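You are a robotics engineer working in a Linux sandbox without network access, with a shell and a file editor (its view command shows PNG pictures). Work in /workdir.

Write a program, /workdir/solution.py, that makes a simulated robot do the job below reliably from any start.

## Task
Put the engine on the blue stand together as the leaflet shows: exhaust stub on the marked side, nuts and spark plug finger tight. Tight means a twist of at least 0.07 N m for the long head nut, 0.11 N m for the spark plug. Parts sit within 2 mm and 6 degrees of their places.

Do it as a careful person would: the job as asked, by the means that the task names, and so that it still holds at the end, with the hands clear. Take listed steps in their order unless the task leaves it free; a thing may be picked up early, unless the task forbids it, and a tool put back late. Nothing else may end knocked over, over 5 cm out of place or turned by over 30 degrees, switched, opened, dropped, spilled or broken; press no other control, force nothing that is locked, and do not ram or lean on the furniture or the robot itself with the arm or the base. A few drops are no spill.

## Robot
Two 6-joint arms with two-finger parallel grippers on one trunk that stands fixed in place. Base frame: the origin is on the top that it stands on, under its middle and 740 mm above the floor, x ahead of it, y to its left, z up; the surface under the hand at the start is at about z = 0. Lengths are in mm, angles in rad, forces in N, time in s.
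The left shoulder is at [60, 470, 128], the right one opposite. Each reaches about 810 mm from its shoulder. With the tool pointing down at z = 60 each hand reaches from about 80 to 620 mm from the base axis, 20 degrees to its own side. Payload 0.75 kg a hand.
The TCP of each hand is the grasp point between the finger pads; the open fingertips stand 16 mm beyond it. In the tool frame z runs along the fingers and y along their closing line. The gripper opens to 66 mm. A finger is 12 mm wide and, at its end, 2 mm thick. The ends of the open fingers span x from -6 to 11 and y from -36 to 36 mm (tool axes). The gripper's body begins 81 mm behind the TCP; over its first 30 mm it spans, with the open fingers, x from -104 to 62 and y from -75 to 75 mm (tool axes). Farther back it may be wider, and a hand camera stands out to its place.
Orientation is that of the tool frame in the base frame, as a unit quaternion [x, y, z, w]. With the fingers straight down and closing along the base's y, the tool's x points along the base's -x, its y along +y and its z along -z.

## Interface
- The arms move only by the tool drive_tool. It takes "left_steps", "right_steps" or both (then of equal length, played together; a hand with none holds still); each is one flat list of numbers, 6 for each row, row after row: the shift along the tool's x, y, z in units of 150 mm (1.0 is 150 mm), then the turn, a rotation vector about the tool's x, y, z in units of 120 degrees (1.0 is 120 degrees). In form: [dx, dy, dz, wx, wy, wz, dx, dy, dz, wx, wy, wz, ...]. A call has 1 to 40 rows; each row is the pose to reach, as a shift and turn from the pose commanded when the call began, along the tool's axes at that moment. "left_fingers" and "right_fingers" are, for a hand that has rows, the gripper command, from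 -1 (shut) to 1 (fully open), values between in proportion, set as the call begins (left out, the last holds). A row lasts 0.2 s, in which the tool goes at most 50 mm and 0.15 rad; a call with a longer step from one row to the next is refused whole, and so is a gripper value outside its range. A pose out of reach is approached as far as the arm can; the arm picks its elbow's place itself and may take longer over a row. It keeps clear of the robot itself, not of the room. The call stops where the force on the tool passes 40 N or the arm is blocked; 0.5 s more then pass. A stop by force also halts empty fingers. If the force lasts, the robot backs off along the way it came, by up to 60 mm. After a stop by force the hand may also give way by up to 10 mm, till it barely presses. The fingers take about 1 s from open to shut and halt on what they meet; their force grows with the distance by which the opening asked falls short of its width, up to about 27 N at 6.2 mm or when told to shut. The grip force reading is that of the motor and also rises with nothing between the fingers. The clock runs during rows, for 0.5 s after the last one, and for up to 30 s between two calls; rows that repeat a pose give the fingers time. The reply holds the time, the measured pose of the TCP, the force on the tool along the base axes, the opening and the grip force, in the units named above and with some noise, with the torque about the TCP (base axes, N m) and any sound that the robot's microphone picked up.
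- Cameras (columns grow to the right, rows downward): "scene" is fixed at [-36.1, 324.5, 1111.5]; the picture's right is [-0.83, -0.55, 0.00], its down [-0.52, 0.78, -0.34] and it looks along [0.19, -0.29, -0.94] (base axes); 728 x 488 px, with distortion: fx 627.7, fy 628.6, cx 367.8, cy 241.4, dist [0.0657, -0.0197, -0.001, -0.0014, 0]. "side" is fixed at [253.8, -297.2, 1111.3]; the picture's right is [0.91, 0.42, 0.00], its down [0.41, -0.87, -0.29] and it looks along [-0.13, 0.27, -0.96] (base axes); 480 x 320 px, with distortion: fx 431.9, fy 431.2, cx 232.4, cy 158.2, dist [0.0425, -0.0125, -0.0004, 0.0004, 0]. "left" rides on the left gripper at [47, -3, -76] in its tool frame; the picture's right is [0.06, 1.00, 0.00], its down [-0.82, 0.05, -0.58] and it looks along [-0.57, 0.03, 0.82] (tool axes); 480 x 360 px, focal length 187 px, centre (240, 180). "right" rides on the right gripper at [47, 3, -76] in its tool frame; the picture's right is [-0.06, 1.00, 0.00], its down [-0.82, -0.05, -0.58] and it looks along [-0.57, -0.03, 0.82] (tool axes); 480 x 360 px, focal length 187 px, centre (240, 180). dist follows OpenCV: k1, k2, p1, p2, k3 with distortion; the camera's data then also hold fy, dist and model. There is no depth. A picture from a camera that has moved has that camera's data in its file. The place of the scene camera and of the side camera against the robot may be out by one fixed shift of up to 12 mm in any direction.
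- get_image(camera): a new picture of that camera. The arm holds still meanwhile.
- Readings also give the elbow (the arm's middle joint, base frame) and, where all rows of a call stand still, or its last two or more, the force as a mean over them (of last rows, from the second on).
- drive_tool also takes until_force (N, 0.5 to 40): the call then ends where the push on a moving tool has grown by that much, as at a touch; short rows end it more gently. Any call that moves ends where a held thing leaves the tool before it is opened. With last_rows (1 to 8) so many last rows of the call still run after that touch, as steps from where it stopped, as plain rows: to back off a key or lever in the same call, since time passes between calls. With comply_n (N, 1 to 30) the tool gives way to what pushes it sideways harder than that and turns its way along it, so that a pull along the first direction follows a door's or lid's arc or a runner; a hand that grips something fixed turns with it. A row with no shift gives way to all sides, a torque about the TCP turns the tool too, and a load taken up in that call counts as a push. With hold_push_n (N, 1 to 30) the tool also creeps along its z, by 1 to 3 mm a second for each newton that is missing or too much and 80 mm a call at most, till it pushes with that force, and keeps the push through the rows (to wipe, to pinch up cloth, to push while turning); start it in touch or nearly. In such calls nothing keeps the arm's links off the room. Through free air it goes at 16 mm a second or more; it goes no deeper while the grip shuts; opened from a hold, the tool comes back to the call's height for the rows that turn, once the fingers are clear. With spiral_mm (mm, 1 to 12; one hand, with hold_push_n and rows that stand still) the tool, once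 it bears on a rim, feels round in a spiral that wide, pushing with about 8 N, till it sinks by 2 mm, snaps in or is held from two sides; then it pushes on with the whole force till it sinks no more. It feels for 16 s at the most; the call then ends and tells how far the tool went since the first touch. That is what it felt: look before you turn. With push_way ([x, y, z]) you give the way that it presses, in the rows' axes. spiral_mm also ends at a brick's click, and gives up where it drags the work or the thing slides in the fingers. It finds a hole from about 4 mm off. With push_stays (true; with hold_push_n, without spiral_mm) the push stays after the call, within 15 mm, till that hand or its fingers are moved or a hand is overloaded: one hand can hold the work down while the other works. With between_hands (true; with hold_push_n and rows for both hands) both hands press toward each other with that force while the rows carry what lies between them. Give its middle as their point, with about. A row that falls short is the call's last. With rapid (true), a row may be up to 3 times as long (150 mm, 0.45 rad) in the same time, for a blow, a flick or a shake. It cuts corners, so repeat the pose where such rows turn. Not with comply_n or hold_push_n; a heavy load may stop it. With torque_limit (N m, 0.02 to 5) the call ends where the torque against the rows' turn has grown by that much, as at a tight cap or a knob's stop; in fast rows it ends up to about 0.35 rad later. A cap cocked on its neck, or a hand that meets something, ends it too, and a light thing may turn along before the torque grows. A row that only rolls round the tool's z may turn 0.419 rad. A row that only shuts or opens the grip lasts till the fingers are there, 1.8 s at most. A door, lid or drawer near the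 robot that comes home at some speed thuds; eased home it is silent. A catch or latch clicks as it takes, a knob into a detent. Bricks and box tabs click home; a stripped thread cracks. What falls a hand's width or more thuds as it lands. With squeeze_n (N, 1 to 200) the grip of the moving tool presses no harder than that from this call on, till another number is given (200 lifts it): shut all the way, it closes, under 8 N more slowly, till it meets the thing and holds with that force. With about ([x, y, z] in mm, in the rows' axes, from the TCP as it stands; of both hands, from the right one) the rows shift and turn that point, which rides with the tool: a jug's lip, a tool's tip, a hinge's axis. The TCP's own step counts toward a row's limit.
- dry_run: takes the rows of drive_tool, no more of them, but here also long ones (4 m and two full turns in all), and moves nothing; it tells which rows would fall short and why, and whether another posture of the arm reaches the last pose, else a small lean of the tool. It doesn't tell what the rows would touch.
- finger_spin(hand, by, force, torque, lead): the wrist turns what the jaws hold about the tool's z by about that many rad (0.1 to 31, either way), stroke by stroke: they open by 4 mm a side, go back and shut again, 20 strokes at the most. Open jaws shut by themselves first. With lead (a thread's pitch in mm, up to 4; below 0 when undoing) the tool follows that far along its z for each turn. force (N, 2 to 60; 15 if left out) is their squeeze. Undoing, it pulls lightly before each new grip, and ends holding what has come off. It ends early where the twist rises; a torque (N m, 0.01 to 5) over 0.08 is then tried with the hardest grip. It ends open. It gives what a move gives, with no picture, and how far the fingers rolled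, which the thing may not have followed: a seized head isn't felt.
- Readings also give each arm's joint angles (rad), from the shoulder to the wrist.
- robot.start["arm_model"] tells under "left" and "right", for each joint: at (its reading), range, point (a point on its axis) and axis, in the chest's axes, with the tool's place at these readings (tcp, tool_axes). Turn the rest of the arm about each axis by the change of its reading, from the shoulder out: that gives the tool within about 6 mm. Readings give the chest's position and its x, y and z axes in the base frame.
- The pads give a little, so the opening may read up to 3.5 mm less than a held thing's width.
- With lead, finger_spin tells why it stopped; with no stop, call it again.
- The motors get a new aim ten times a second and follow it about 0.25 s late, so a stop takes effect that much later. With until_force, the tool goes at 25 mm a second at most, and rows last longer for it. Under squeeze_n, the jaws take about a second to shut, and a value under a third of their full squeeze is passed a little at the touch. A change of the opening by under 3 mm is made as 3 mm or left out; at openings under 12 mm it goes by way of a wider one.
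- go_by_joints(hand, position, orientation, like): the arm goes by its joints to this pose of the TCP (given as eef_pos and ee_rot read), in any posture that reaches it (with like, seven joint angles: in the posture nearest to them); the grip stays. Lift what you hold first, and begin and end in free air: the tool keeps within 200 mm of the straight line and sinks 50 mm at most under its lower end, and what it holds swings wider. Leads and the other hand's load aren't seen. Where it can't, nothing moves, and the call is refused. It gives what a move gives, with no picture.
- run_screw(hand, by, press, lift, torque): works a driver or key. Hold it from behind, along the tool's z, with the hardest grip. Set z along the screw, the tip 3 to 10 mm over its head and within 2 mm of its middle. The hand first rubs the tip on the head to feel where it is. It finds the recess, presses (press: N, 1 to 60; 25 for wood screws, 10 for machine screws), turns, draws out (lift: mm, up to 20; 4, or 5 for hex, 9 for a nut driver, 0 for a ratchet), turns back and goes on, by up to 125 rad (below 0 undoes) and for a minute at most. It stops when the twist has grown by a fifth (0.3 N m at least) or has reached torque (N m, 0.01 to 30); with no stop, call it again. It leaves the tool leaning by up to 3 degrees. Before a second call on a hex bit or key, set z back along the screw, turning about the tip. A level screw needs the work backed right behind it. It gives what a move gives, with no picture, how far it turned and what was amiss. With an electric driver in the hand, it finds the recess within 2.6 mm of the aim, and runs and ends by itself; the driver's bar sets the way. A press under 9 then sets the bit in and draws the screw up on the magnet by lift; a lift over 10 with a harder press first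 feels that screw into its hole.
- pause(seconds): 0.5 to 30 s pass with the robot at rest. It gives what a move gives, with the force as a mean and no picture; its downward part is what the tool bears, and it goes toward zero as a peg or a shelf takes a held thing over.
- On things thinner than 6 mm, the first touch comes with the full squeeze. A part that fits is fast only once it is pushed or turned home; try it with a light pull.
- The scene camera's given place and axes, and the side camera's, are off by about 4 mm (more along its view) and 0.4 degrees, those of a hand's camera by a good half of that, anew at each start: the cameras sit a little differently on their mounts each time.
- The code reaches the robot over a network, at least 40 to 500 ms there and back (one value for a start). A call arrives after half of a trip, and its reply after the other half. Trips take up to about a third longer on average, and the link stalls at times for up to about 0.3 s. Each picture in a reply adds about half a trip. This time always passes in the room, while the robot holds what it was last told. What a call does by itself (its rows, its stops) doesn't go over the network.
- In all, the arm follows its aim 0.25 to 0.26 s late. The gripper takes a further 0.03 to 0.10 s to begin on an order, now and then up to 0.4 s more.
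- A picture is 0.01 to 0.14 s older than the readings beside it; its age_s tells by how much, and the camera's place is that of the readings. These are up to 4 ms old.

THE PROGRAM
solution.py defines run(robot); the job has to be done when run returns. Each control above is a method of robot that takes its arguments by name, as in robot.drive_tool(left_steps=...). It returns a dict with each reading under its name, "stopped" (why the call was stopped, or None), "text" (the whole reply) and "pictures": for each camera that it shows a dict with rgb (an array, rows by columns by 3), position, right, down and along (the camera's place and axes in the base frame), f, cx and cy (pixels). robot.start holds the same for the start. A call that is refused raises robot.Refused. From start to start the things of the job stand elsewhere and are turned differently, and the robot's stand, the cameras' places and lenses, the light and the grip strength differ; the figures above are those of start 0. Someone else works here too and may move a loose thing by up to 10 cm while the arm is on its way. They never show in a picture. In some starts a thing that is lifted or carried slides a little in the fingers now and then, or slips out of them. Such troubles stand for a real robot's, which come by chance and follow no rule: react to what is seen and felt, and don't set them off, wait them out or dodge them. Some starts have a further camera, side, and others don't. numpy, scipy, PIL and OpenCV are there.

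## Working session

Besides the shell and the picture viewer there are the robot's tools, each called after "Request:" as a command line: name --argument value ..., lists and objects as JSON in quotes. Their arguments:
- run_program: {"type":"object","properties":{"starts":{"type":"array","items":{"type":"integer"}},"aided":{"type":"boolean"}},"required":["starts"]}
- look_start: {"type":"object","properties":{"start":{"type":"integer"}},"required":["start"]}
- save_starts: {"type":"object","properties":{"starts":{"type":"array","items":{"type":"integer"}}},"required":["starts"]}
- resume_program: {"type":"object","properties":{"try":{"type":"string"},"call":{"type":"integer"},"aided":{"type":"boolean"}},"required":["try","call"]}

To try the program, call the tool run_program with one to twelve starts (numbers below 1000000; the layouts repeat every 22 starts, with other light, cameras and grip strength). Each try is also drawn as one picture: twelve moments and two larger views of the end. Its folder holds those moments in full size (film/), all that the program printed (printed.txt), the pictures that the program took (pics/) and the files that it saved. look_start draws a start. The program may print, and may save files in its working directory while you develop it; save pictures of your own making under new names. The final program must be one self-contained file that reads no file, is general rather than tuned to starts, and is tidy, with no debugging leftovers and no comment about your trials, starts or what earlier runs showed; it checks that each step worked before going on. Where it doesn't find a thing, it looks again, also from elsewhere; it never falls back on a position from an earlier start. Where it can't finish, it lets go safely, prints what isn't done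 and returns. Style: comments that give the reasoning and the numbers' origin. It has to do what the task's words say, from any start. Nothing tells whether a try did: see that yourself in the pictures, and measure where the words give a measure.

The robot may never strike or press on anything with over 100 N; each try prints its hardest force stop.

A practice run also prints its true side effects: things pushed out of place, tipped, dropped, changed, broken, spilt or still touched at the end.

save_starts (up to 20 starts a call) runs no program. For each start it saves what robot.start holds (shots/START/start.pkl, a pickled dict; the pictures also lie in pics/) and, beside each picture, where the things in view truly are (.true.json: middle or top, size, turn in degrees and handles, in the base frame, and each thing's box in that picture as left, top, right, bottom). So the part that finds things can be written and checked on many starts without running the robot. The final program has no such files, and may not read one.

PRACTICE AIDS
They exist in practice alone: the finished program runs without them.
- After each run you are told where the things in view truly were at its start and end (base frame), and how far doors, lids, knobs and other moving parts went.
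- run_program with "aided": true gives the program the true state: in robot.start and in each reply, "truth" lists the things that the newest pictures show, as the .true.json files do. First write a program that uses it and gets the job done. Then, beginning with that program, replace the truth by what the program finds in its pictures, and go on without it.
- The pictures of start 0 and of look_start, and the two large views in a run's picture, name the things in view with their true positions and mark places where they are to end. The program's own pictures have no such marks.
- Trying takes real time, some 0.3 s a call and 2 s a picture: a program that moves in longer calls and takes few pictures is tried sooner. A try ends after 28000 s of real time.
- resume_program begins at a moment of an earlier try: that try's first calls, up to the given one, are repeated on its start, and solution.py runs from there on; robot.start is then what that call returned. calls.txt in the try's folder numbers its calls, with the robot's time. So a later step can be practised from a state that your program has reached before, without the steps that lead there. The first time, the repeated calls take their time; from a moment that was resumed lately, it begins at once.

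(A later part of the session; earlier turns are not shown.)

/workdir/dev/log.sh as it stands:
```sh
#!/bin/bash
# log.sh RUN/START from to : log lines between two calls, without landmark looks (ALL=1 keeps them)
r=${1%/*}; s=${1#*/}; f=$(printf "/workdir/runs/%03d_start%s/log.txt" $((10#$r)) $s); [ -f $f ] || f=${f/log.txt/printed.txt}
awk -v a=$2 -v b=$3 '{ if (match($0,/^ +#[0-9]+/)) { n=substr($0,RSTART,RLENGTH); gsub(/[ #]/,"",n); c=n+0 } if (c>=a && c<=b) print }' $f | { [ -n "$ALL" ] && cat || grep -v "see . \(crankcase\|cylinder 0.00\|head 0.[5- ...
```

Request:
run_program --starts '[200,201,202,203,205,207,209,212,214,216,217,218]' --aided true

```text
start 200: the program ran to its end; ended at 140 s after 55 calls; force stops 0; side effects: none; picture: runs/031_start200/film.png
truly, at the start (base frame, mm): base gasket middle [44.0, 230.0, 22.0], turned -85.0 degrees; cylinder middle [194.0, 194.0, 39.0], turned -65.0 degrees; head gasket middle [52.0, 127.0, 22.0], turned -85.0 degrees; cylinder head middle [226.0, 323.0, 11.0], turned -124.0 degrees; head washer middle [134.0, -185.0, 22.0], turned -114.0 degrees; head washer middle [114.0, -231.0, 22.0], turned -114.0 degrees; long head nut middle [199.0, -159.0, 22.0], turned -114.0 degrees; long head nut middle [179.0, -205.0, 22.0], turned -114.0 degrees; long head nut middle [159.0, -251.0, 22.0], turned -114.0 degrees; long head nut middle [139.0, -296.0, 22.0], turned -114.0 degrees; spark plug middle [54.0, -243.0, 52.0], turned -114.0 degrees; engine leaflet middle [439.0, 254.0, 133.0], turned -91.0 degrees
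truly, at the end (base frame, mm): dowel sleeve middle [107.0, -121.0, 20.0], turned -113.0 degrees; dowel sleeve middle [174.0, -157.0, 16.0], turned -126.0 degrees; base gasket middle [44.0, 230.0, 22.0], turned -85.0 degrees; cylinder middle [194.0, 194.0, 39.0], turned -65.0 degrees; head gasket middle [52.0, 127.0, 22.0], turned -85.0 degrees; cylinder head middle [226.0, 323.0, 11.0], turned -124.0 degrees; head washer middle [94.0, -278.0, 22.0], turned -113.0 degrees; long head nut middle [199.0, -160.0, 22.0], turned -113.0 degrees; long head nut middle [179.0, -206.0, 22.0], turned -113.0 degrees; long head nut middle [160.0, -252.0, 22.0], turned -113.0 degrees; long head nut middle [140.0, -298.0, 22.0], turned -113.0 degrees; spark plug middle [54.0, -245.0, 52.0], turned -113.0 degrees; engine leaflet middle [439.0, 254.0, 133.0], turned -91.0 degrees
#32 Could not put on a dowel: the dowel is not where it was.
#55 Traceback (most recent call last):
  File "solution.py", line 2289, in run
    main(TAP[0])
    ~~~~^^^^^^^^
  File "solution.py", line 2140, in run
    job.work()
    ~~~~~~~~^^
  File "solution.py", line 2390, in work
    _work(self)
    ~~~~~^^^^^^
  File "solution.py", line 2128, in work
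    action(what)
    ~~~~~~^^^^^^
  File "solution.py", line 2279, in g
    return f(self, what)
  File "solution.py", line 2053, in fit
    print('plan', plan.name, plan.hand.side, plan.seat.base, 'drop %.1f merit %.2f tilt %.0f' % (plan.drop, plan.merit, math.degrees(math.asin(plan.hold[2, 0]))))
                                                                                                                                     ~~~~~~~~~^^^^^^^^^^^^^^^^^
ValueError: math domain error

#55 calls 55 robot s 139.9 real s 363 cpu 46 rss 223

start 201: the program ran to its end; ended at 533 s after 253 calls; force stops 0; side effects: none; picture: runs/031_start201/film.png
truly, at the start (base frame, mm): base gasket middle [53.0, 213.0, 22.0], turned -93.0 degrees; cylinder middle [189.0, 221.0, 39.0], turned -91.0 degrees; head gasket middle [47.0, 110.0, 22.0], turned -93.0 degrees; cylinder head middle [179.0, 323.0, 11.0], turned -109.0 degrees; head washer middle [125.0, -238.0, 22.0], turned -53.0 degrees; long head nut middle [135.0, -168.0, 22.0], turned -53.0 degrees; long head nut middle [165.0, -208.0, 22.0], turned -53.0 degrees; long head nut middle [195.0, -248.0, 22.0], turned -53.0 degrees; long head nut middle [224.0, -288.0, 22.0], turned -53.0 degrees; spark plug middle [135.0, -336.0, 52.0], turned -53.0 degrees; engine leaflet middle [424.0, 320.0, 133.0], turned -73.0 degrees; engine parts board middle [144.0, -255.0, 14.0], turned -53.0 degrees
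truly, at the end (base frame, mm): base gasket middle [92.0, 167.0, 15.0], turned -79.0 degrees; cylinder middle [195.0, 20.0, 147.0], turned -90.0 degrees; head gasket middle [199.0, 20.0, 187.0], turned 0.0 degrees; cylinder head middle [386.0, 110.0, 35.0], turned 33.0 degrees; head washer middle [124.0, -238.0, 22.0], turned -53.0 degrees; long head nut middle [134.0, -168.0, 22.0], turned -53.0 degrees; long head nut middle [164.0, -208.0, 22.0], turned -53.0 degrees; long head nut middle [194.0, -248.0, 22.0], turned -53.0 degrees; long head nut middle [224.0, -288.0, 22.0], turned -53.0 degrees; spark plug middle [135.0, -337.0, 52.0], turned -53.0 degrees; engine leaflet middle [442.0, 328.0, 133.0], turned -69.0 degrees; engine parts board middle [143.0, -255.0, 14.0], turned -53.0 degrees
#97 Could not put on a base gasket: the base gasket is not where it was.
#190 Could not put on a head: the head is not where it was.
#211 Could not put on a head: the head is not where it was.
#229 Could not find the head: the head is not where it was.
#248 Could not find the head: the head is not where it was.
#253 Not done: find the head; put on a head; put on a washer; put on a washer; put on a washer; put on a washer; put on a nut; put on a nut; put on a nut; put on a nut; tighten a nut; tighten a nut; tighten a nut; tighten a nut; put on a plug; tighten a plug.
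#253 calls 253 robot s 533.2 real s 993 cpu 148 rss 238

start 202: the program ran to its end; ended at 159 s after 57 calls; force stops 0; side effects: none; picture: runs/031_start202/film.png
truly, at the start (base frame, mm): base gasket middle [69.0, 314.0, 22.0], turned -96.0 degrees; cylinder middle [201.0, 227.0, 39.0], turned -68.0 degrees; head gasket middle [59.0, 211.0, 22.0], turned -96.0 degrees; cylinder head middle [239.0, 383.0, 11.0], turned -115.0 degrees; head washer middle [44.0, -163.0, 22.0], turned -68.0 degrees; head washer middle [63.0, -210.0, 22.0], turned -68.0 degrees; head washer middle [81.0, -256.0, 22.0], turned -68.0 degrees; head washer middle [100.0, -303.0, 22.0], turned -68.0 degrees; long head nut middle [91.0, -145.0, 22.0], turned -68.0 degrees; long head nut middle [109.0, -192.0, 22.0], turned -68.0 degrees; long head nut middle [128.0, -238.0, 22.0], turned -68.0 degrees; long head nut middle [146.0, -285.0, 22.0], turned -68.0 degrees; spark plug middle [48.0, -307.0, 52.0], turned -68.0 degrees; engine leaflet middle [467.0, 301.0, 133.0], turned -103.0 degrees; gasket rest middle [64.0, 262.0, 11.0], turned -96.0 degrees
truly, at the end (base frame, mm): dowel sleeve middle [162.0, -201.0, 4.0], turned 174.0 degrees; dowel sleeve middle [16.0, -229.0, 20.0], turned -68.0 degrees; base gasket middle [69.0, 314.0, 22.0], turned -96.0 degrees; cylinder middle [201.0, 227.0, 39.0], turned -68.0 degrees; head gasket middle [59.0, 211.0, 22.0], turned -96.0 degrees; cylinder head middle [239.0, 383.0, 11.0], turned -115.0 degrees; head washer middle [44.0, -164.0, 22.0], turned -68.0 degrees; head washer middle [62.0, -210.0, 22.0], turned -68.0 degrees; head washer middle [81.0, -257.0, 22.0], turned -68.0 degrees; head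 washer middle [100.0, -303.0, 22.0], turned -68.0 degrees; long head nut middle [90.0, -145.0, 22.0], turned -68.0 degrees; long head nut middle [109.0, -192.0, 22.0], turned -68.0 degrees; long head nut middle [127.0, -238.0, 22.0], turned -68.0 degrees; long head nut middle [146.0, -285.0, 22.0], turned -68.0 degrees; spark plug middle [48.0, -308.0, 52.0], turned -68.0 degrees; engine leaflet middle [467.0, 301.0, 133.0], turned -103.0 degrees
#32 Could not put on a dowel: the dowel is not where it was.
#57 Traceback (most recent call last):
  File "solution.py", line 2289, in run
    main(TAP[0])
    ~~~~^^^^^^^^
  File "solution.py", line 2140, in run
    job.work()
    ~~~~~~~~^^
  File "solution.py", line 2390, in work
    _work(self)
    ~~~~~^^^^^^
  File "solution.py", line 2128, in work
    action(what)
    ~~~~~~^^^^^^
  File "solution.py", line 2279, in g
    return f(self, what)
  File "solution.py", line 2053, in fit
    print('plan', plan.name, plan.hand.side, plan.seat.base, 'drop %.1f merit %.2f tilt %.0f' % (plan.drop, plan.merit, math.degrees(math.asin(plan.hold[2, 0]))))
                                                                                                                                     ~~~~~~~~~^^^^^^^^^^^^^^^^^
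ValueError: math domain error

#57 calls 57 robot s 158.4 real s 386 cpu 48 rss 223

start 203: the program ran to its end; ended at 441 s after 213 calls; force stops 0; side effects: none; picture: runs/031_start203/film.png
truly, at the start (base frame, mm): dowel sleeve middle [128.0, -98.0, 20.0], turned -97.0 degrees; dowel sleeve middle [121.0, -148.0, 20.0], turned -97.0 degrees; base gasket middle [85.0, 282.0, 22.0], turned -103.0 degrees; cylinder middle [216.0, 233.0, 39.0], turned -61.0 degrees; head gasket middle [62.0, 181.0, 22.0], turned -103.0 degrees; cylinder head middle [258.0, 378.0, 11.0], turned -94.0 degrees; head washer middle [178.0, -105.0, 22.0], turned -97.0 degrees; head washer middle [171.0, -154.0, 22.0], turned -97.0 degrees; head washer middle [165.0, -204.0, 22.0], turned -97.0 degrees; head washer middle [158.0, -253.0, 22.0], turned -97.0 degrees; long head nut middle [227.0, -111.0, 22.0], turned -97.0 degrees; long head nut middle [221.0, -161.0, 22.0], turned -97.0 degrees; long head nut middle [214.0, -210.0, 22.0], turned -97.0 degrees; long head nut middle [208.0, -260.0, 22.0], turned -97.0 degrees; spark plug middle [110.0, -232.0, 52.0], turned -97.0 degrees; engine parts board middle [173.0, -180.0, 14.0], turned -97.0 degrees
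truly, at the end (base frame, mm): dowel sleeve middle [176.0, 44.0, 120.0], turned 174.0 degrees; dowel sleeve middle [94.0, 12.0, 8.0], turned 175.0 degrees; base gasket middle [199.0, 20.0, 119.0], turned 1.0 degrees; cylinder middle [170.0, 336.0, 49.0], turned 19.0 degrees; head gasket middle [62.0, 181.0, 22.0], turned -103.0 degrees; cylinder head middle [258.0, 379.0, 11.0], turned -95.0 degrees; head washer middle [177.0, -105.0, 22.0], turned -97.0 degrees; head washer middle [170.0, -155.0, 22.0], turned -97.0 degrees; head washer middle [164.0, -204.0, 22.0], turned -97.0 degrees; head washer middle [158.0, -254.0, 22.0], turned -97.0 degrees; long head nut middle [226.0, -111.0, 22.0], turned -97.0 degrees; long head nut middle [220.0, -161.0, 22.0], turned -97.0 degrees; long head nut middle [214.0, -211.0, 22.0], turned -97.0 degrees; long head nut middle [207.0, -260.0, 22.0], turned -97.0 degrees; spark plug middle [110.0, -233.0, 52.0], turned -97.0 degrees; engine parts board middle [172.0, -180.0, 14.0], turned -97.0 degrees
#59 Could not put on a dowel: the dowel is not where it was.
#81 Could not put on a dowel: no hand reaches both the dowel and its place.
#84 Could not put on a dowel: no hand reaches both the dowel and its place.
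#87 Could not put on a dowel: no hand reaches both the dowel and its place.
#137 Could not put on a cylinder: the cylinder is not where it was.
#154 Could not find the cylinder: the cylinder is not where it was.
#172 Could not find the cylinder: the cylinder is not where it was.
#190 Could not find the cylinder: the cylinder is not where it was.
#208 Could not find the cylinder: the cylinder is not where it was.
#213 Not done: find the cylinder; put on a cylinder; put on a head gasket; put on a head; put on a washer; put on a washer; put on a washer; put on a washer; put on a nut; put on a nut; put on a nut; put on a nut; tighten a nut; tighten a nut; tighten a nut; tighten a nut; put on a plug; tighten a plug.
#213 calls 213 robot s 441.2 real s 900 cpu 162 rss 239

start 205: the program ran to its end; ended at 562 s after 296 calls; force stops 0; side effects: none; picture: runs/031_start205/film.png
truly, at the start (base frame, mm): dowel sleeve middle [71.0, -165.0, 20.0], turned -84.0 degrees; dowel sleeve middle [76.0, -215.0, 20.0], turned -84.0 degrees; base gasket middle [85.0, 249.0, 22.0], turned -89.0 degrees; cylinder middle [229.0, 220.0, 39.0], turned -58.0 degrees; head gasket middle [86.0, 145.0, 22.0], turned -89.0 degrees; cylinder head middle [244.0, 354.0, 11.0], turned -82.0 degrees; head washer middle [120.0, -160.0, 22.0], turned -84.0 degrees; head washer middle [125.0, -210.0, 22.0], turned -84.0 degrees; head washer middle [130.0, -260.0, 22.0], turned -84.0 degrees; head washer middle [135.0, -309.0, 22.0], turned -84.0 degrees; long head nut middle [170.0, -155.0, 22.0], turned -84.0 degrees; long head nut middle [175.0, -205.0, 22.0], turned -84.0 degrees; long head nut middle [180.0, -255.0, 22.0], turned -84.0 degrees; long head nut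 middle [185.0, -304.0, 22.0], turned -84.0 degrees; spark plug middle [84.0, -299.0, 52.0], turned -84.0 degrees; engine leaflet middle [437.0, 243.0, 133.0], turned -86.0 degrees
truly, at the end (base frame, mm): dowel sleeve middle [37.0, -67.0, 4.0], turned -123.0 degrees; base gasket middle [201.0, 21.0, 119.0], turned -90.0 degrees; cylinder middle [168.0, 200.0, 35.0], turned 78.0 degrees; head gasket middle [78.0, 145.0, 22.0], turned -87.0 degrees; cylinder head middle [244.0, 354.0, 11.0], turned -82.0 degrees; head washer middle [120.0, -161.0, 22.0], turned -84.0 degrees; head washer middle [125.0, -210.0, 22.0], turned -84.0 degrees; head washer middle [130.0, -260.0, 22.0], turned -84.0 degrees; head washer middle [135.0, -310.0, 22.0], turned -84.0 degrees; long head nut middle [170.0, -155.0, 22.0], turned -82.0 degrees; long head nut middle [175.0, -205.0, 22.0], turned -84.0 degrees; long head nut middle [180.0, -255.0, 22.0], turned -84.0 degrees; long head nut middle [185.0, -304.0, 22.0], turned -84.0 degrees; spark plug middle [84.0, -300.0, 52.0], turned -84.0 degrees; engine parts board middle [133.0, -235.0, 14.0], turned -84.0 degrees; engine leaflet middle [511.0, 253.0, 133.0], turned -78.0 degrees
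#34 Could not put on a dowel: the dowel is not where it was.
#101 Could not put on a dowel: the fingers did not get round the dowel.
#136 Could not put on a dowel: the fingers did not get round the dowel.
#171 Could not put on a dowel: the fingers did not get round the dowel.
#255 Could not put on a cylinder: the cylinder is not where it was.
#276 Could not find the cylinder: the cylinder is not where it was.
#291 Could not find the cylinder: the cylinder is not where it was.
#296 Not done: find the cylinder; put on a cylinder; put on a head gasket; put on a head; put on a washer; put on a washer; put on a washer; put on a washer; put on a nut; put on a nut; put on a nut; put on a nut; tighten a nut; tighten a nut; tighten a nut; tighten a nut; put on a plug; tighten a plug.
#296 calls 296 robot s 562.0 real s 1022 cpu 148 rss 242

start 207: the program ran to its end; ended at 695 s after 325 calls; force stops 0; side effects: none; picture: runs/031_start207/film.png
truly, at the start (base frame, mm): dowel sleeve middle [87.0, -145.0, 20.0], turned -105.0 degrees; dowel sleeve middle [75.0, -193.0, 20.0], turned -105.0 degrees; base gasket middle [91.0, 254.0, 22.0], turned -105.0 degrees; cylinder middle [270.0, 212.0, 39.0], turned -68.0 degrees; head gasket middle [64.0, 154.0, 22.0], turned -105.0 degrees; cylinder head middle [217.0, 349.0, 11.0], turned -67.0 degrees; head washer middle [136.0, -158.0, 22.0], turned -105.0 degrees; head washer middle [123.0, -206.0, 22.0], turned -105.0 degrees; head washer middle [110.0, -254.0, 22.0], turned -105.0 degrees; head washer middle [98.0, -303.0, 22.0], turned -105.0 degrees; long head nut middle [184.0, -170.0, 22.0], turned -105.0 degrees; long head nut middle [171.0, -219.0, 22.0], turned -105.0 degrees; long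 head nut middle [159.0, -267.0, 22.0], turned -105.0 degrees; long head nut middle [146.0, -315.0, 22.0], turned -105.0 degrees; spark plug middle [53.0, -276.0, 52.0], turned -105.0 degrees; engine leaflet middle [451.0, 291.0, 133.0], turned -89.0 degrees
truly, at the end (base frame, mm): base gasket middle [96.0, 237.0, 18.0], turned -105.0 degrees; cylinder middle [195.0, 20.0, 147.0], turned -90.0 degrees; head gasket middle [200.0, 20.0, 187.0], turned 0.0 degrees; cylinder head middle [270.0, 261.0, 11.0], turned -7.0 degrees; head washer middle [135.0, -159.0, 22.0], turned -104.0 degrees; head washer middle [122.0, -207.0, 22.0], turned -104.0 degrees; head washer middle [110.0, -256.0, 22.0], turned -104.0 degrees; head washer middle [98.0, -304.0, 22.0], turned -104.0 degrees; long head nut middle [183.0, -171.0, 22.0], turned -104.0 degrees; long head nut middle [171.0, -219.0, 22.0], turned -104.0 degrees; long head nut middle [158.0, -268.0, 22.0], turned -104.0 degrees; long head nut middle [146.0, -316.0, 22.0], turned -104.0 degrees; spark plug middle [53.0, -277.0, 52.0], turned -104.0 degrees; engine leaflet middle [451.0, 291.0, 133.0], turned -89.0 degrees; engine parts board middle [121.0, -233.0, 14.0], turned -104.0 degrees
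#101 Could not put on a base gasket: the base gasket is not where it was.
#153 Could not find the base gasket: the base gasket is not where it was.
#202 Could not find the base gasket: the base gasket is not where it was.
#281 Could not put on a head: the head is not where it was.
#304 Could not find the head: the head is not where it was.
#320 Could not find the head: the head is not where it was.
#325 Not done: find the head; put on a head; put on a washer; put on a washer; put on a washer; put on a washer; put on a nut; put on a nut; put on a nut; put on a nut; tighten a nut; tighten a nut; tighten a nut; tighten a nut; put on a plug; tighten a plug.
#325 calls 325 robot s 694.9 real s 1229 cpu 214 rss 241

start 209: the program ran to its end; ended at 1682 s after 878 calls; force stops 0; side effects: none; picture: runs/031_start209/film.png
truly, at the start (base frame, mm): dowel sleeve middle [138.0, -102.0, 20.0], turned -107.0 degrees; dowel sleeve middle [123.0, -149.0, 20.0], turned -107.0 degrees; base gasket middle [99.0, 290.0, 22.0], turned -112.0 degrees; cylinder middle [276.0, 260.0, 39.0], turned -88.0 degrees; head gasket middle [61.0, 194.0, 22.0], turned -112.0 degrees; cylinder head middle [221.0, 404.0, 11.0], turned -88.0 degrees; head washer middle [185.0, -117.0, 22.0], turned -107.0 degrees; head washer middle [170.0, -164.0, 22.0], turned -107.0 degrees; head washer middle [155.0, -212.0, 22.0], turned -107.0 degrees; head washer middle [140.0, -260.0, 22.0], turned -107.0 degrees; long head nut middle [233.0, -132.0, 22.0], turned -107.0 degrees; long head nut middle [218.0, -179.0, 22.0], turned -107.0 degrees; long head nut middle [203.0, -227.0, 22.0], turned -107.0 degrees; long head nut middle [188.0, -275.0, 22.0], turned -107.0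 degrees; spark plug middle [97.0, -230.0, 52.0], turned -107.0 degrees; engine leaflet middle [478.0, 299.0, 133.0], turned -94.0 degrees
truly, at the end (base frame, mm): dowel sleeve middle [158.0, -96.0, 16.0], turned 129.0 degrees; cylinder middle [195.0, 20.0, 148.0], turned -92.0 degrees; cylinder head middle [201.0, 21.0, 199.0], turned -90.0 degrees; head washer middle [176.0, -4.0, 211.0], turned -147.0 degrees; head washer middle [177.0, -144.0, 13.0], turned -134.0 degrees; head washer middle [176.0, 44.0, 211.0], turned 177.0 degrees; head washer middle [224.0, -4.0, 211.0], turned 106.0 degrees; long head nut middle [224.0, 44.0, 227.0], turned -180.0 degrees; long head nut middle [176.0, 44.0, 227.0], turned 134.0 degrees; long head nut middle [224.0, -4.0, 227.0], turned 120.0 degrees; long head nut middle [176.0, -4.0, 227.0], turned 150.0 degrees; spark plug middle [137.0, -104.0, 23.0], turned 143.0 degrees; engine leaflet middle [478.0, 299.0, 133.0], turned -94.0 degrees; engine parts board middle [164.0, -191.0, 14.0], turned -107.0 degrees
#34 Could not put on a dowel: the dowel is not where it was.
#87 Could not put on a dowel: the fingers did not get round the dowel.
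#122 Could not put on a dowel: the fingers did not get round the dowel.
#157 Could not put on a dowel: the fingers did not get round the dowel.
#247 Could not put on a cylinder: the cylinder is not where it was.
#329 Could not put on a washer: the washer is not where it was.
#412 Could not find the washer: the washer is not where it was.
#487 Could not find the washer: the washer is not where it was.
#676 Could not put on a plug: the plug is not where it was.
#797 Could not find the plug: the plug is not where it was.
#874 Could not find the plug: the plug is not where it was.
#878 The engine is together.
#878 calls 878 robot s 1681.6 real s 2677 cpu 373 rss 224

start 212: the program ran to its end; ended at 941 s after 433 calls; force stops 0; side effects: none; picture: runs/031_start212/film.png
truly, at the start (base frame, mm): dowel sleeve middle [136.0, -136.0, 20.0], turned -124.0 degrees; dowel sleeve middle [108.0, -178.0, 20.0], turned -124.0 degrees; base gasket middle [67.0, 250.0, 22.0], turned -110.0 degrees; cylinder middle [204.0, 133.0, 39.0], turned -114.0 degrees; head gasket middle [31.0, 152.0, 22.0], turned -110.0 degrees; cylinder head middle [188.0, 256.0, 11.0], turned -89.0 degrees; head washer middle [178.0, -164.0, 22.0], turned -124.0 degrees; head washer middle [150.0, -206.0, 22.0], turned -124.0 degrees; head washer middle [122.0, -247.0, 22.0], turned -124.0 degrees; head washer middle [94.0, -289.0, 22.0], turned -124.0 degrees; long head nut middle [219.0, -192.0, 22.0], turned -124.0 degrees; long head nut middle [191.0, -233.0, 22.0], turned -124.0 degrees; long head nut middle [163.0, -275.0, 22.0], turned -124.0 degrees; long head nut middle [136.0, -316.0, 22.0], turned -124.0 degrees; spark plug middle [61.0, -248.0, 52.0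], turned -124.0 degrees; engine parts board middle [140.0, -229.0, 14.0], turned -124.0 degrees
truly, at the end (base frame, mm): cylinder middle [195.0, -30.0, 148.0], turned -90.0 degrees; head gasket middle [94.0, 136.0, 12.0], turned -59.0 degrees; cylinder head middle [205.0, -29.0, 232.0], turned 96.0 degrees; head washer middle [177.0, -166.0, 22.0], turned -123.0 degrees; head washer middle [149.0, -208.0, 22.0], turned -124.0 degrees; head washer middle [122.0, -249.0, 22.0], turned -124.0 degrees; head washer middle [94.0, -291.0, 22.0], turned -124.0 degrees; long head nut middle [218.0, -194.0, 22.0], turned -123.0 degrees; long head nut middle [191.0, -235.0, 22.0], turned -123.0 degrees; long head nut middle [163.0, -277.0, 22.0], turned -124.0 degrees; long head nut middle [135.0, -319.0, 22.0], turned -124.0 degrees; spark plug middle [61.0, -251.0, 52.0], turned -124.0 degrees; engine parts board middle [139.0, -231.0, 14.0], turned -124.0 degrees
#44 Could not put on a dowel: no free way for the right arm.
#202 Could not put on a head gasket: the head gasket is not where it was.
#271 Could not put on a head gasket: the fingers did not get round the head gasket.
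#306 Could not put on a head gasket: the fingers did not get round the head gasket.
#341 Could not put on a head gasket: the fingers did not get round the head gasket.
#376 Could not put on a head: the head is not where it was.
#406 Could not find the head: the head is not where it was.
#428 Could not find the head: the head is not where it was.
#433 Not done: find the head; put on a head; put on a washer; put on a washer; put on a washer; put on a washer; put on a nut; put on a nut; put on a nut; put on a nut; tighten a nut; tighten a nut; tighten a nut; tighten a nut; put on a plug; tighten a plug.
#433 calls 433 robot s 940.7 real s 1511 cpu 257 rss 243

start 214: the program ran to its end; ended at 469 s after 210 calls; force stops 0; side effects: none; picture: runs/031_start214/film.png
truly, at the start (base frame, mm): dowel sleeve middle [169.0, -213.0, 20.0], turned -77.0 degrees; dowel sleeve middle [181.0, -262.0, 20.0], turned -77.0 degrees; base gasket middle [48.0, 248.0, 22.0], turned -85.0 degrees; cylinder middle [188.0, 129.0, 39.0], turned -57.0 degrees; head gasket middle [57.0, 144.0, 22.0], turned -85.0 degrees; cylinder head middle [247.0, 282.0, 11.0], turned -99.0 degrees; head washer middle [218.0, -202.0, 22.0], turned -77.0 degrees; head washer middle [229.0, -250.0, 22.0], turned -77.0 degrees; head washer middle [241.0, -299.0, 22.0], turned -77.0 degrees; head washer middle [252.0, -348.0, 22.0], turned -77.0 degrees; long head nut middle [267.0, -190.0, 22.0], turned -77.0 degrees; long head nut middle [278.0, -239.0, 22.0], turned -77.0 degrees; long head nut middle [289.0, -288.0, 22.0], turned -77.0 degrees; long head nut middle [301.0, -336.0, 22.0], turned -77.0 degrees; spark plug middle [200.0, -345.0, 52.0], turned -77.0 degrees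; engine parts board middle [240.0, -274.0, 14.0], turned -77.0 degrees
truly, at the end (base frame, mm): base gasket middle [200.0, -80.0, 119.0], turned 0.0 degrees; cylinder middle [156.0, 136.0, 35.0], turned 38.0 degrees; head gasket middle [44.0, 145.0, 19.0], turned -91.0 degrees; cylinder head middle [247.0, 282.0, 11.0], turned -99.0 degrees; head washer middle [217.0, -203.0, 22.0], turned -76.0 degrees; head washer middle [228.0, -252.0, 22.0], turned -76.0 degrees; head washer middle [240.0, -300.0, 22.0], turned -76.0 degrees; head washer middle [252.0, -349.0, 22.0], turned -76.0 degrees; long head nut middle [265.0, -191.0, 22.0], turned -76.0 degrees; long head nut middle [277.0, -240.0, 22.0], turned -76.0 degrees; long head nut middle [289.0, -288.0, 22.0], turned -76.0 degrees; long head nut middle [301.0, -337.0, 22.0], turned -76.0 degrees; spark plug middle [200.0, -346.0, 52.0], turned -76.0 degrees; engine parts board middle [239.0, -275.0, 14.0], turned -76.0 degrees; engine leaflet middle [463.0, 139.0, 133.0], turned -92.0 degrees
#32 Could not put on a dowel: the dowel is not where it was.
#171 Could not put on a cylinder: the cylinder is not where it was.
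#191 Could not find the cylinder: the cylinder is not where it was.
#205 Could not find the cylinder: the cylinder is not where it was.
#210 Not done: find the cylinder; put on a cylinder; put on a head gasket; put on a head; put on a washer; put on a washer; put on a washer; put on a washer; put on a nut; put on a nut; put on a nut; put on a nut; tighten a nut; tighten a nut; tighten a nut; tighten a nut; put on a plug; tighten a plug.
#210 calls 210 robot s 468.9 real s 888 cpu 127 rss 238

start 216: the program ran to its end; ended at 513 s after 271 calls; force stops 0; side effects: none; picture: runs/031_start216/film.png
truly, at the start (base frame, mm): dowel sleeve middle [207.0, -320.0, 20.0], turned -81.0 degrees; dowel sleeve middle [215.0, -370.0, 20.0], turned -81.0 degrees; base gasket middle [74.0, 254.0, 22.0], turned -101.0 degrees; cylinder middle [204.0, 148.0, 39.0], turned -88.0 degrees; head gasket middle [55.0, 151.0, 22.0], turned -101.0 degrees; cylinder head middle [274.0, 255.0, 11.0], turned -70.0 degrees; head washer middle [256.0, -312.0, 22.0], turned -81.0 degrees; head washer middle [264.0, -361.0, 22.0], turned -81.0 degrees; head washer middle [272.0, -411.0, 22.0], turned -81.0 degrees; head washer middle [280.0, -460.0, 22.0], turned -81.0 degrees; long head nut middle [305.0, -304.0, 22.0], turned -81.0 degrees; long head nut middle [313.0, -353.0, 22.0], turned -81.0 degrees; long head nut middle [322.0, -403.0, 22.0], turned -81.0 degrees; long head nut middle [330.0, -452.0, 22.0], turned -81.0 degrees; spark plug middle [229.0, -453.0, 52.0], turned -81.0 degrees; engine parts board middle [273.0, -385.0, 14.0], turned -81.0 degrees
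truly, at the end (base frame, mm): base gasket middle [146.0, 55.0, 1.0], turned 45.0 degrees; cylinder middle [195.0, -80.0, 147.0], turned -90.0 degrees; head gasket middle [200.0, -80.0, 187.0], turned 0.0 degrees; cylinder head middle [297.0, 182.0, 35.0], turned -92.0 degrees; head washer middle [255.0, -312.0, 22.0], turned -80.0 degrees; head washer middle [263.0, -362.0, 22.0], turned -80.0 degrees; head washer middle [271.0, -411.0, 22.0], turned -80.0 degrees; head washer middle [280.0, -460.0, 22.0], turned -80.0 degrees; long head nut middle [304.0, -304.0, 22.0], turned -80.0 degrees; long head nut middle [312.0, -353.0, 22.0], turned -80.0 degrees; long head nut middle [321.0, -402.0, 22.0], turned -80.0 degrees; long head nut middle [329.0, -452.0, 22.0], turned -80.0 degrees; spark plug middle [228.0, -454.0, 52.0], turned -80.0 degrees; engine parts board middle [272.0, -385.0, 14.0], turned -80.0 degrees; engine leaflet middle [459.0, 187.0, 133.0], turned -91.0 degrees
#96 Could not put on a base gasket: the base gasket is not where it was.
#145 Could not put on a cylinder: the cylinder is slipping.
#232 Could not put on a head: the head is not where it was.
#252 Could not find the head: the head is not where it was.
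#266 Could not find the head: the head is not where it was.
#271 Not done: find the head; put on a head; put on a washer; put on a washer; put on a washer; put on a washer; put on a nut; put on a nut; put on a nut; put on a nut; tighten a nut; tighten a nut; tighten a nut; tighten a nut; put on a plug; tighten a plug.
#271 calls 271 robot s 512.8 real s 972 cpu 150 rss 239

start 217: the program ran to its end; ended at 2327 s after 1267 calls; force stops 0; side effects: none; picture: runs/031_start217/film.png
truly, at the start (base frame, mm): base gasket middle [17.0, 272.0, 22.0], turned -98.0 degrees; cylinder middle [165.0, 184.0, 39.0], turned -82.0 degrees; head gasket middle [2.0, 169.0, 22.0], turned -98.0 degrees; cylinder head middle [201.0, 296.0, 11.0], turned -95.0 degrees; head washer middle [75.0, -153.0, 22.0], turned -123.0 degrees; head washer middle [48.0, -195.0, 22.0], turned -123.0 degrees; head washer middle [21.0, -237.0, 22.0], turned -123.0 degrees; head washer middle [-6.0, -279.0, 22.0], turned -123.0 degrees; long head nut middle [118.0, -180.0, 22.0], turned -123.0 degrees; long head nut middle [91.0, -222.0, 22.0], turned -123.0 degrees; long head nut middle [64.0, -264.0, 22.0], turned -123.0 degrees; long head nut middle [37.0, -306.0, 22.0], turned -123.0 degrees; spark plug middle [-39.0, -240.0, 52.0], turned -123.0 degrees; engine leaflet middle [399.0, 309.0, 133.0], turned -82.0 degrees; engine parts board middle [39.0, -219.0, 14.0], turned -123.0 degrees
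truly, at the end (base frame, mm): cylinder middle [145.0, -30.0, 148.0], turned -91.0 degrees; head gasket middle [-6.0, 107.0, 9.0], turned 82.0 degrees; cylinder head middle [150.0, -29.0, 198.0], turned 89.0 degrees; head washer middle [174.0, -6.0, 210.0], turned -143.0 degrees; head washer middle [126.0, -54.0, 210.0], turned -177.0 degrees; head washer middle [126.0, -5.0, 210.0], turned -159.0 degrees; long head nut middle [174.0, -6.0, 220.0], turned 169.0 degrees; long head nut middle [126.0, -54.0, 220.0], turned -150.0 degrees; long head nut middle [126.0, -6.0, 220.0], turned -85.0 degrees; long head nut middle [174.0, -54.0, 220.0], turned 146.0 degrees; spark plug middle [150.0, -29.0, 233.0], turned -166.0 degrees; engine leaflet middle [399.0, 309.0, 133.0], turned -82.0 degrees; engine parts board middle [38.0, -221.0, 14.0], turned -123.0 degrees
#30 Could not put on a dowel: the dowel is not where it was.
#134 Could not find the dowel: the dowel is not where it was.
#234 Could not put on a base gasket: the cylinder is not where it was.
#277 Could not put on a cylinder: the fingers shut to 29.8 mm, which is not the cylinder.
#309 Could not put on a cylinder: the cylinder is slipping.
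#324 Could not put on a cylinder: the fingers shut to 29.4 mm, which is not the cylinder.
#377 Could not put on a head gasket: the head gasket is not where it was.
#435 Could not find the head gasket: the head gasket is not where it was.
#489 Could not find the head gasket: the head gasket is not where it was.
#548 Could not put on a head: the fingers did not get round the head.
#677 Could not put on a washer: the washer is not where it was.
#1267 The engine is together.
#1267 calls 1267 robot s 2326.5 real s 3712 cpu 375 rss 241

start 218: the program ran to its end; ended at 346 s after 136 calls; force stops 0; side effects: none; picture: runs/031_start218/film.png
truly, at the start (base frame, mm): dowel sleeve middle [105.0, -183.0, 20.0], turned -55.0 degrees; dowel sleeve middle [134.0, -224.0, 20.0], turned -55.0 degrees; base gasket middle [67.0, 271.0, 22.0], turned -105.0 degrees; cylinder middle [190.0, 260.0, 39.0], turned -92.0 degrees; head gasket middle [40.0, 171.0, 22.0], turned -105.0 degrees; cylinder head middle [217.0, 395.0, 11.0], turned -104.0 degrees; head washer middle [147.0, -155.0, 22.0], turned -55.0 degrees; head washer middle [175.0, -196.0, 22.0], turned -55.0 degrees; head washer middle [203.0, -237.0, 22.0], turned -55.0 degrees; head washer middle [232.0, -278.0, 22.0], turned -55.0 degrees; long head nut middle [188.0, -126.0, 22.0], turned -55.0 degrees; long head nut middle [216.0, -167.0, 22.0], turned -55.0 degrees; long head nut middle [245.0, -209.0, 22.0], turned -55.0 degrees; long head nut middle [273.0, -250.0, 22.0], turned -55.0 degrees; spark plug middle [182.0, -294.0, 52.0], turned -55.0 degrees; engine leaflet middle [420.0, 313.0, 133.0], turned -95.0 degrees
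truly, at the end (base frame, mm): dowel sleeve middle [176.0, 184.0, 4.0], turned -146.0 degrees; dowel sleeve middle [134.0, -225.0, 20.0], turned -55.0 degrees; base gasket middle [67.0, 271.0, 22.0], turned -105.0 degrees; cylinder middle [190.0, 260.0, 39.0], turned -92.0 degrees; head gasket middle [40.0, 171.0, 22.0], turned -105.0 degrees; cylinder head middle [217.0, 395.0, 11.0], turned -104.0 degrees; head washer middle [146.0, -155.0, 22.0], turned -55.0 degrees; head washer middle [175.0, -196.0, 22.0], turned -55.0 degrees; head washer middle [203.0, -237.0, 22.0], turned -55.0 degrees; head washer middle [232.0, -278.0, 22.0], turned -55.0 degrees; long head nut middle [188.0, -127.0, 22.0], turned -55.0 degrees; long head nut middle [216.0, -168.0, 22.0], turned -55.0 degrees; long head nut middle [244.0, -209.0, 22.0], turned -55.0 degrees; long head nut middle [273.0, -250.0, 22.0], turned -55.0 degrees; spark plug middle [182.0, -295.0, 52.0], turned -55.0 degrees; gasket rest middle [54.0, 221.0, 11.0], turned -105.0 degrees
#33 Could not put on a dowel: the dowel is not where it was.
#118 Could not find the dowel: the dowel is not where it was.
#136 Traceback (most recent call last):
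  File "solution.py", line 2289, in run
    main(TAP[0])
    ~~~~^^^^^^^^
  File "solution.py", line 2140, in run
    job.work()
    ~~~~~~~~^^
  File "solution.py", line 2390, in work
    _work(self)
    ~~~~~^^^^^^
  File "solution.py", line 2128, in work
    action(what)
    ~~~~~~^^^^^^
  File "solution.py", line 2279, in g
    return f(self, what)
  File "solution.py", line 2053, in fit
    print('plan', plan.name, plan.hand.side, plan.seat.base, 'drop %.1f merit %.2f tilt %.0f' % (plan.drop, plan.merit, math.degrees(math.asin(plan.hold[2, 0]))))
                                                                                                                                     ~~~~~~~~~^^^^^^^^^^^^^^^^^
ValueError: math domain error

#136 calls 136 robot s 346.0 real s 683 cpu 98 rss 223
```

```bash
cd /workdir; W=210 dev/log.sh 31/217 0 330 | grep -v "see \|confirm\|suspect" | grep "plan\|stopped\|heard\|fingers 0\|Could\|take miss\|found\|gives\|replan\|over" | head -70
```

```text
plan dowel 0 right crankcase drop 55.3 merit 1.25 tilt -40
take miss [0.84 -0.27 -0.02]
 #26 t93 r fingers 0.0 -> 8.4 force 32.9 moved [-0.5 0. -0.4]
 #30 drive_tool: {} stopped in row 7 (right hand): the held thing left the tool | heard: thud
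Could not put on a dowel: the dowel is not where it was.
 sure = Fitting(plan).run()
Could not find the dowel: the dowel is not where it was.
== found dowel 0 bench [22.13 -108.72 11.05] lean 1 call 169
plan dowel 0 right crankcase drop 55.3 merit 0.94 tilt -45
 #175 drive_tool: {'until_force': 8} stopped in row 10 (right hand): the force on the tool changed by as much as was asked; the commanded pose now lies on the row's line, as far along as the tool got | 
take miss [-1.03 -1.53 1.76]
 #177 t360 r fingers 0.0 -> 8.1 force 33.2 moved [-0. -0.1 0.1]
over [-0.19 -0.66 6.76]
plan dowel 1 right crankcase drop 9.3 merit 2.72 tilt -45
take miss [-0.09 0.35 1.24]
 #207 t413 r fingers 0.0 -> 8.4 force 32.9 moved [-0.1 0.3 -0.2]
over [-0.05 0.4 3.48]
plan base gasket left crankcase drop 88.8 merit 0.78 tilt -30
Could not put on a base gasket: the cylinder is not where it was.
 self.use(plan.hand)
 self.scout.compare(self.scout.overview())
== found cylinder bench [137.31 107.75 -0.17] lean 0 call 237
plan base gasket left crankcase drop 94.8 merit 1.23 tilt -40
take miss [-1.22 1.03 0.36]
 #246 t473 l fingers 0.0 -> 6.5 force 32.5 moved [-0.7 0.9 -0.8]
over [-0.8 0.88 2.98]
plan cylinder left crankcase drop 0.0 merit 3.22 tilt 35
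take miss [-1.07 0.91 0.58]
 #277 t522 l fingers 0.0 -> 29.8 force 32.1 moved [-0.7 -0.7 0.6]
Could not put on a cylinder: the fingers shut to 29.8 mm, which is not the cylinder.
 sure = Fitting(plan).run()
plan cylinder left crankcase drop 0.0 merit 3.13 tilt -35
take miss [1.35 -1.1 -0.17]
 #292 t544 l fingers 0.0 -> 27.6 force 33.2 moved [-0.1 -0.3 0.3]
over [0.38 1.8 1.73]
over [-1.7 0.4 2.9]
Could not put on a cylinder: the cylinder is slipping.
plan cylinder left crankcase drop 0.0 merit 3.22 tilt 35
take miss [-1.8 0.5 -0.23]
 #324 t591 l fingers 0.0 -> 29.4 force 33.0 moved [-0.8 -1.3 0.6]
Could not put on a cylinder: the fingers shut to 29.4 mm, which is not the cylinder.
 sure = Fitting(plan).run()
```

```bash
cd /workdir; grep -h "left the tool\|heard" runs/031_start203/log.txt runs/031_start217/log.txt | cut -c1-200; echo; grep "== chaos drop\|== found\|== truth\|== chaos gives" runs/031_*/log.txt | sed 's/runs.031_start//; s/log.txt:== //' | cut -c1-260
```

```text
   #59 drive_tool: {} stopped in row 9 (right hand): the held thing left the tool; the commanded pose is now the measured one | heard: thud
   #137 drive_tool: {} stopped in row 7 (left hand): the held thing left the tool; the commanded pose is now the measured one | heard: thud
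   #30 drive_tool: {} stopped in row 7 (right hand): the held thing left the tool; the commanded pose is now the measured one | heard: thud
   #377 drive_tool: {} stopped in row 6 (left hand): the held thing left the tool; the commanded pose is now the measured one | 

200/chaos drop dowel 1 ('dowel', 0.3) [ 167.89 -147.77  147.14]
200/found dowel 1 bench [ 183.34 -159.71   16.65] lean 90 call 52
200/truth dowel 1 scene [('dowel sleeve', [107.0, -121.0, 20.0], 0), ('dowel sleeve', [174.0, -157.0, 16.0], 90)]
201/chaos drop base gasket ('base gasket', 0.4) [ 95.05 168.86 245.07]
201/found base gasket crankcase [204.1   20.28 129.77] lean 2 call 112
201/truth base gasket scene [('base gasket', [91.0, 168.0, 17.0], 25), ('head gasket', [47.0, 110.0, 22.0], 0)]
201/chaos drop head ('head', 0.3) [260.69 290.78 170.75]
201/found head bench [254.98 318.94   0.01] lean 0 call 196
201/truth head scene [('head gasket', [199.0, 20.0, 187.0], 0), ('cylinder head', [246.0, 316.0, 11.0], 0), ('head washer', [124.0, -238.0, 22.0], 0), ('long head nut', [134.0, -168.0, 22.0], 0), ('long head nut', [164.0, -208.0, 22.0], 0), ('long head nut', [
202/chaos drop dowel 0 ('dowel', 0.6) [ 170.27 -149.59  200.44]
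202/found dowel 0 bench [ 163.16 -206.44    5.39] lean 92 call 54
202/truth dowel 0 scene [('dowel sleeve', [162.0, -201.0, 4.0], 90), ('dowel sleeve', [16.0, -229.0, 20.0], 0)]
203/found dowel 1 bench [96.07  7.27  5.51] lean 92 call 81
203/chaos gives up dowel 1 call 90
205/chaos drop dowel 1 ('dowel', 0.8) [142.12 -45.45 280.91]
205/found dowel 1 bench [ 39.59 -72.03   2.88] lean 87 call 67
205/truth dowel 1 scene [('dowel sleeve', [70.0, -166.0, 20.0], 0), ('dowel sleeve', [37.0, -67.0, 4.0], 90)]
205/chaos gives up dowel 1 call 175
205/chaos drop cylinder ('cylinder', 0.8) [228.06 104.7  244.33]
205/truth cylinder scene [('cylinder', [168.0, 200.0, 35.0], 90), ('cylinder head', [244.0, 354.0, 11.0], 0)]
207/chaos drop base gasket ('base gasket', 0.2) [101.52 239.46 156.28]
207/truth base gasket scene [('base gasket', [96.0, 237.0, 18.0], 7), ('head gasket', [64.0, 154.0, 22.0], 0)]
207/chaos gives up base gasket call 205
207/chaos drop head ('head', 0.8) [251.24 109.86 237.58]
207/truth head scene [('head gasket', [200.0, 20.0, 187.0], 0), ('cylinder head', [270.0, 261.0, 11.0], 180), ('head washer', [135.0, -159.0, 22.0], 0), ('head washer', [122.0, -207.0, 22.0], 0), ('head washer', [110.0, -256.0, 22.0], 0), ('head washer', [98.0
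209/chaos drop dowel 1 ('dowel', 0.15) [ 120.51 -149.78  151.41]
209/found dowel 1 bench [ 139.65 -157.46   13.9 ] lean 91 call 54
209/truth dowel 1 scene [('dowel sleeve', [137.0, -102.0, 20.0], 0), ('dowel sleeve', [135.0, -153.0, 16.0], 90)]
209/chaos gives up dowel 1 call 161
209/chaos drop cylinder ('cylinder', 1, (5, 3, 0)) [203.76  26.09 229.87]
209/found cylinder crankcase [198.56  19.32 108.46] lean 0 call 254
209/truth cylinder scene [('cylinder', [195.0, 20.0, 148.0], 0), ('cylinder head', [221.0, 404.0, 11.0], 0)]
209/chaos drop washer 3 ('washer', 0.1) [ 178.64 -143.36  116.21]
209/truth washer 3 scene [('head washer', [184.0, -117.0, 22.0], 0), ('head washer', [179.0, -143.0, 13.0], 0), ('head washer', [154.0, -213.0, 22.0], 0), ('head washer', [140.0, -260.0, 22.0], 0)]
209/chaos gives up washer 3 call 490
209/chaos drop plug 10 ('plug', 0.15) [ 100.75 -210.99  162.33]
209/truth plug 10 scene [('spark plug', [137.0, -104.0, 23.0], 88)]
209/chaos gives up plug 10 call 877
212/chaos drop head gasket ('head gasket', 0.5) [128.43  34.62 337.25]
212/found head gasket bench [ 87.09 133.66  11.74] lean 1 call 238
212/truth head gasket scene [('head gasket', [94.0, 136.0, 12.0], 15)]
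212/chaos gives up head gasket call 345
212/chaos drop head ('head', 1, (-3, -6, 0)) [192.66 -34.99 236.91]
212/truth head scene [('head gasket', [94.0, 136.0, 12.0], 15), ('cylinder head', [205.0, -29.0, 232.0], 17), ('head washer', [177.0, -166.0, 22.0], 0), ('head washer', [149.0, -208.0, 22.0], 0), ('head washer', [122.0, -249.0, 22.0], 0), ('head washer', [94.0
214/chaos drop dowel 0 ('dowel', 0.45) [ 272.33 -230.95  227.3 ]
214/found dowel 0 bench [ 331.   -209.92    3.92] lean 89 call 50
214/truth dowel 0 scene [('dowel sleeve', [340.0, -207.0, 4.0], 90), ('dowel sleeve', [180.0, -262.0, 20.0], 0)]
214/chaos drop cylinder ('cylinder', 0.45) [327.25 107.33 194.74]
214/truth cylinder scene [('cylinder', [156.0, 136.0, 35.0], 90), ('cylinder head', [247.0, 282.0, 11.0], 0)]
216/chaos drop base gasket ('base gasket', 0.7) [171.8   11.96 295.38]
216/found base gasket crankcase [200.64 -77.15 131.94] lean 1 call 108
216/truth base gasket scene [('base gasket', [146.0, 55.0, 1.0], 180), ('head gasket', [55.0, 151.0, 22.0], 0)]
216/chaos drop head ('head', 0.45) [290.37 185.34 242.98]
216/truth head scene [('head gasket', [200.0, -80.0, 187.0], 0), ('cylinder head', [297.0, 182.0, 35.0], 90), ('head washer', [255.0, -312.0, 22.0], 0), ('head washer', [263.0, -362.0, 22.0], 0), ('head washer', [280.0, -460.0, 22.0], 0), ('long head nut', [30
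217/found dowel 0 bench [  22.13 -108.72   11.05] lean 1 call 169
217/found cylinder bench [137.31 107.75  -0.17] lean 0 call 237
217/found head gasket crankcase [151.06 -28.68 185.6 ] lean 0 call 514
217/found washer 5 crankcase [176.09 -52.35 208.72] lean 0 call 685
218/chaos drop dowel 0 ('dowel', 1, (8, 0, 0)) [183.26  39.97 238.24]
218/truth dowel 0 scene [('dowel sleeve', [176.0, 184.0, 4.0], 90), ('dowel sleeve', [134.0, -225.0, 20.0], 0)]
218/found dowel 0 bench [179.02 172.82   4.87] lean 92 call 136
```

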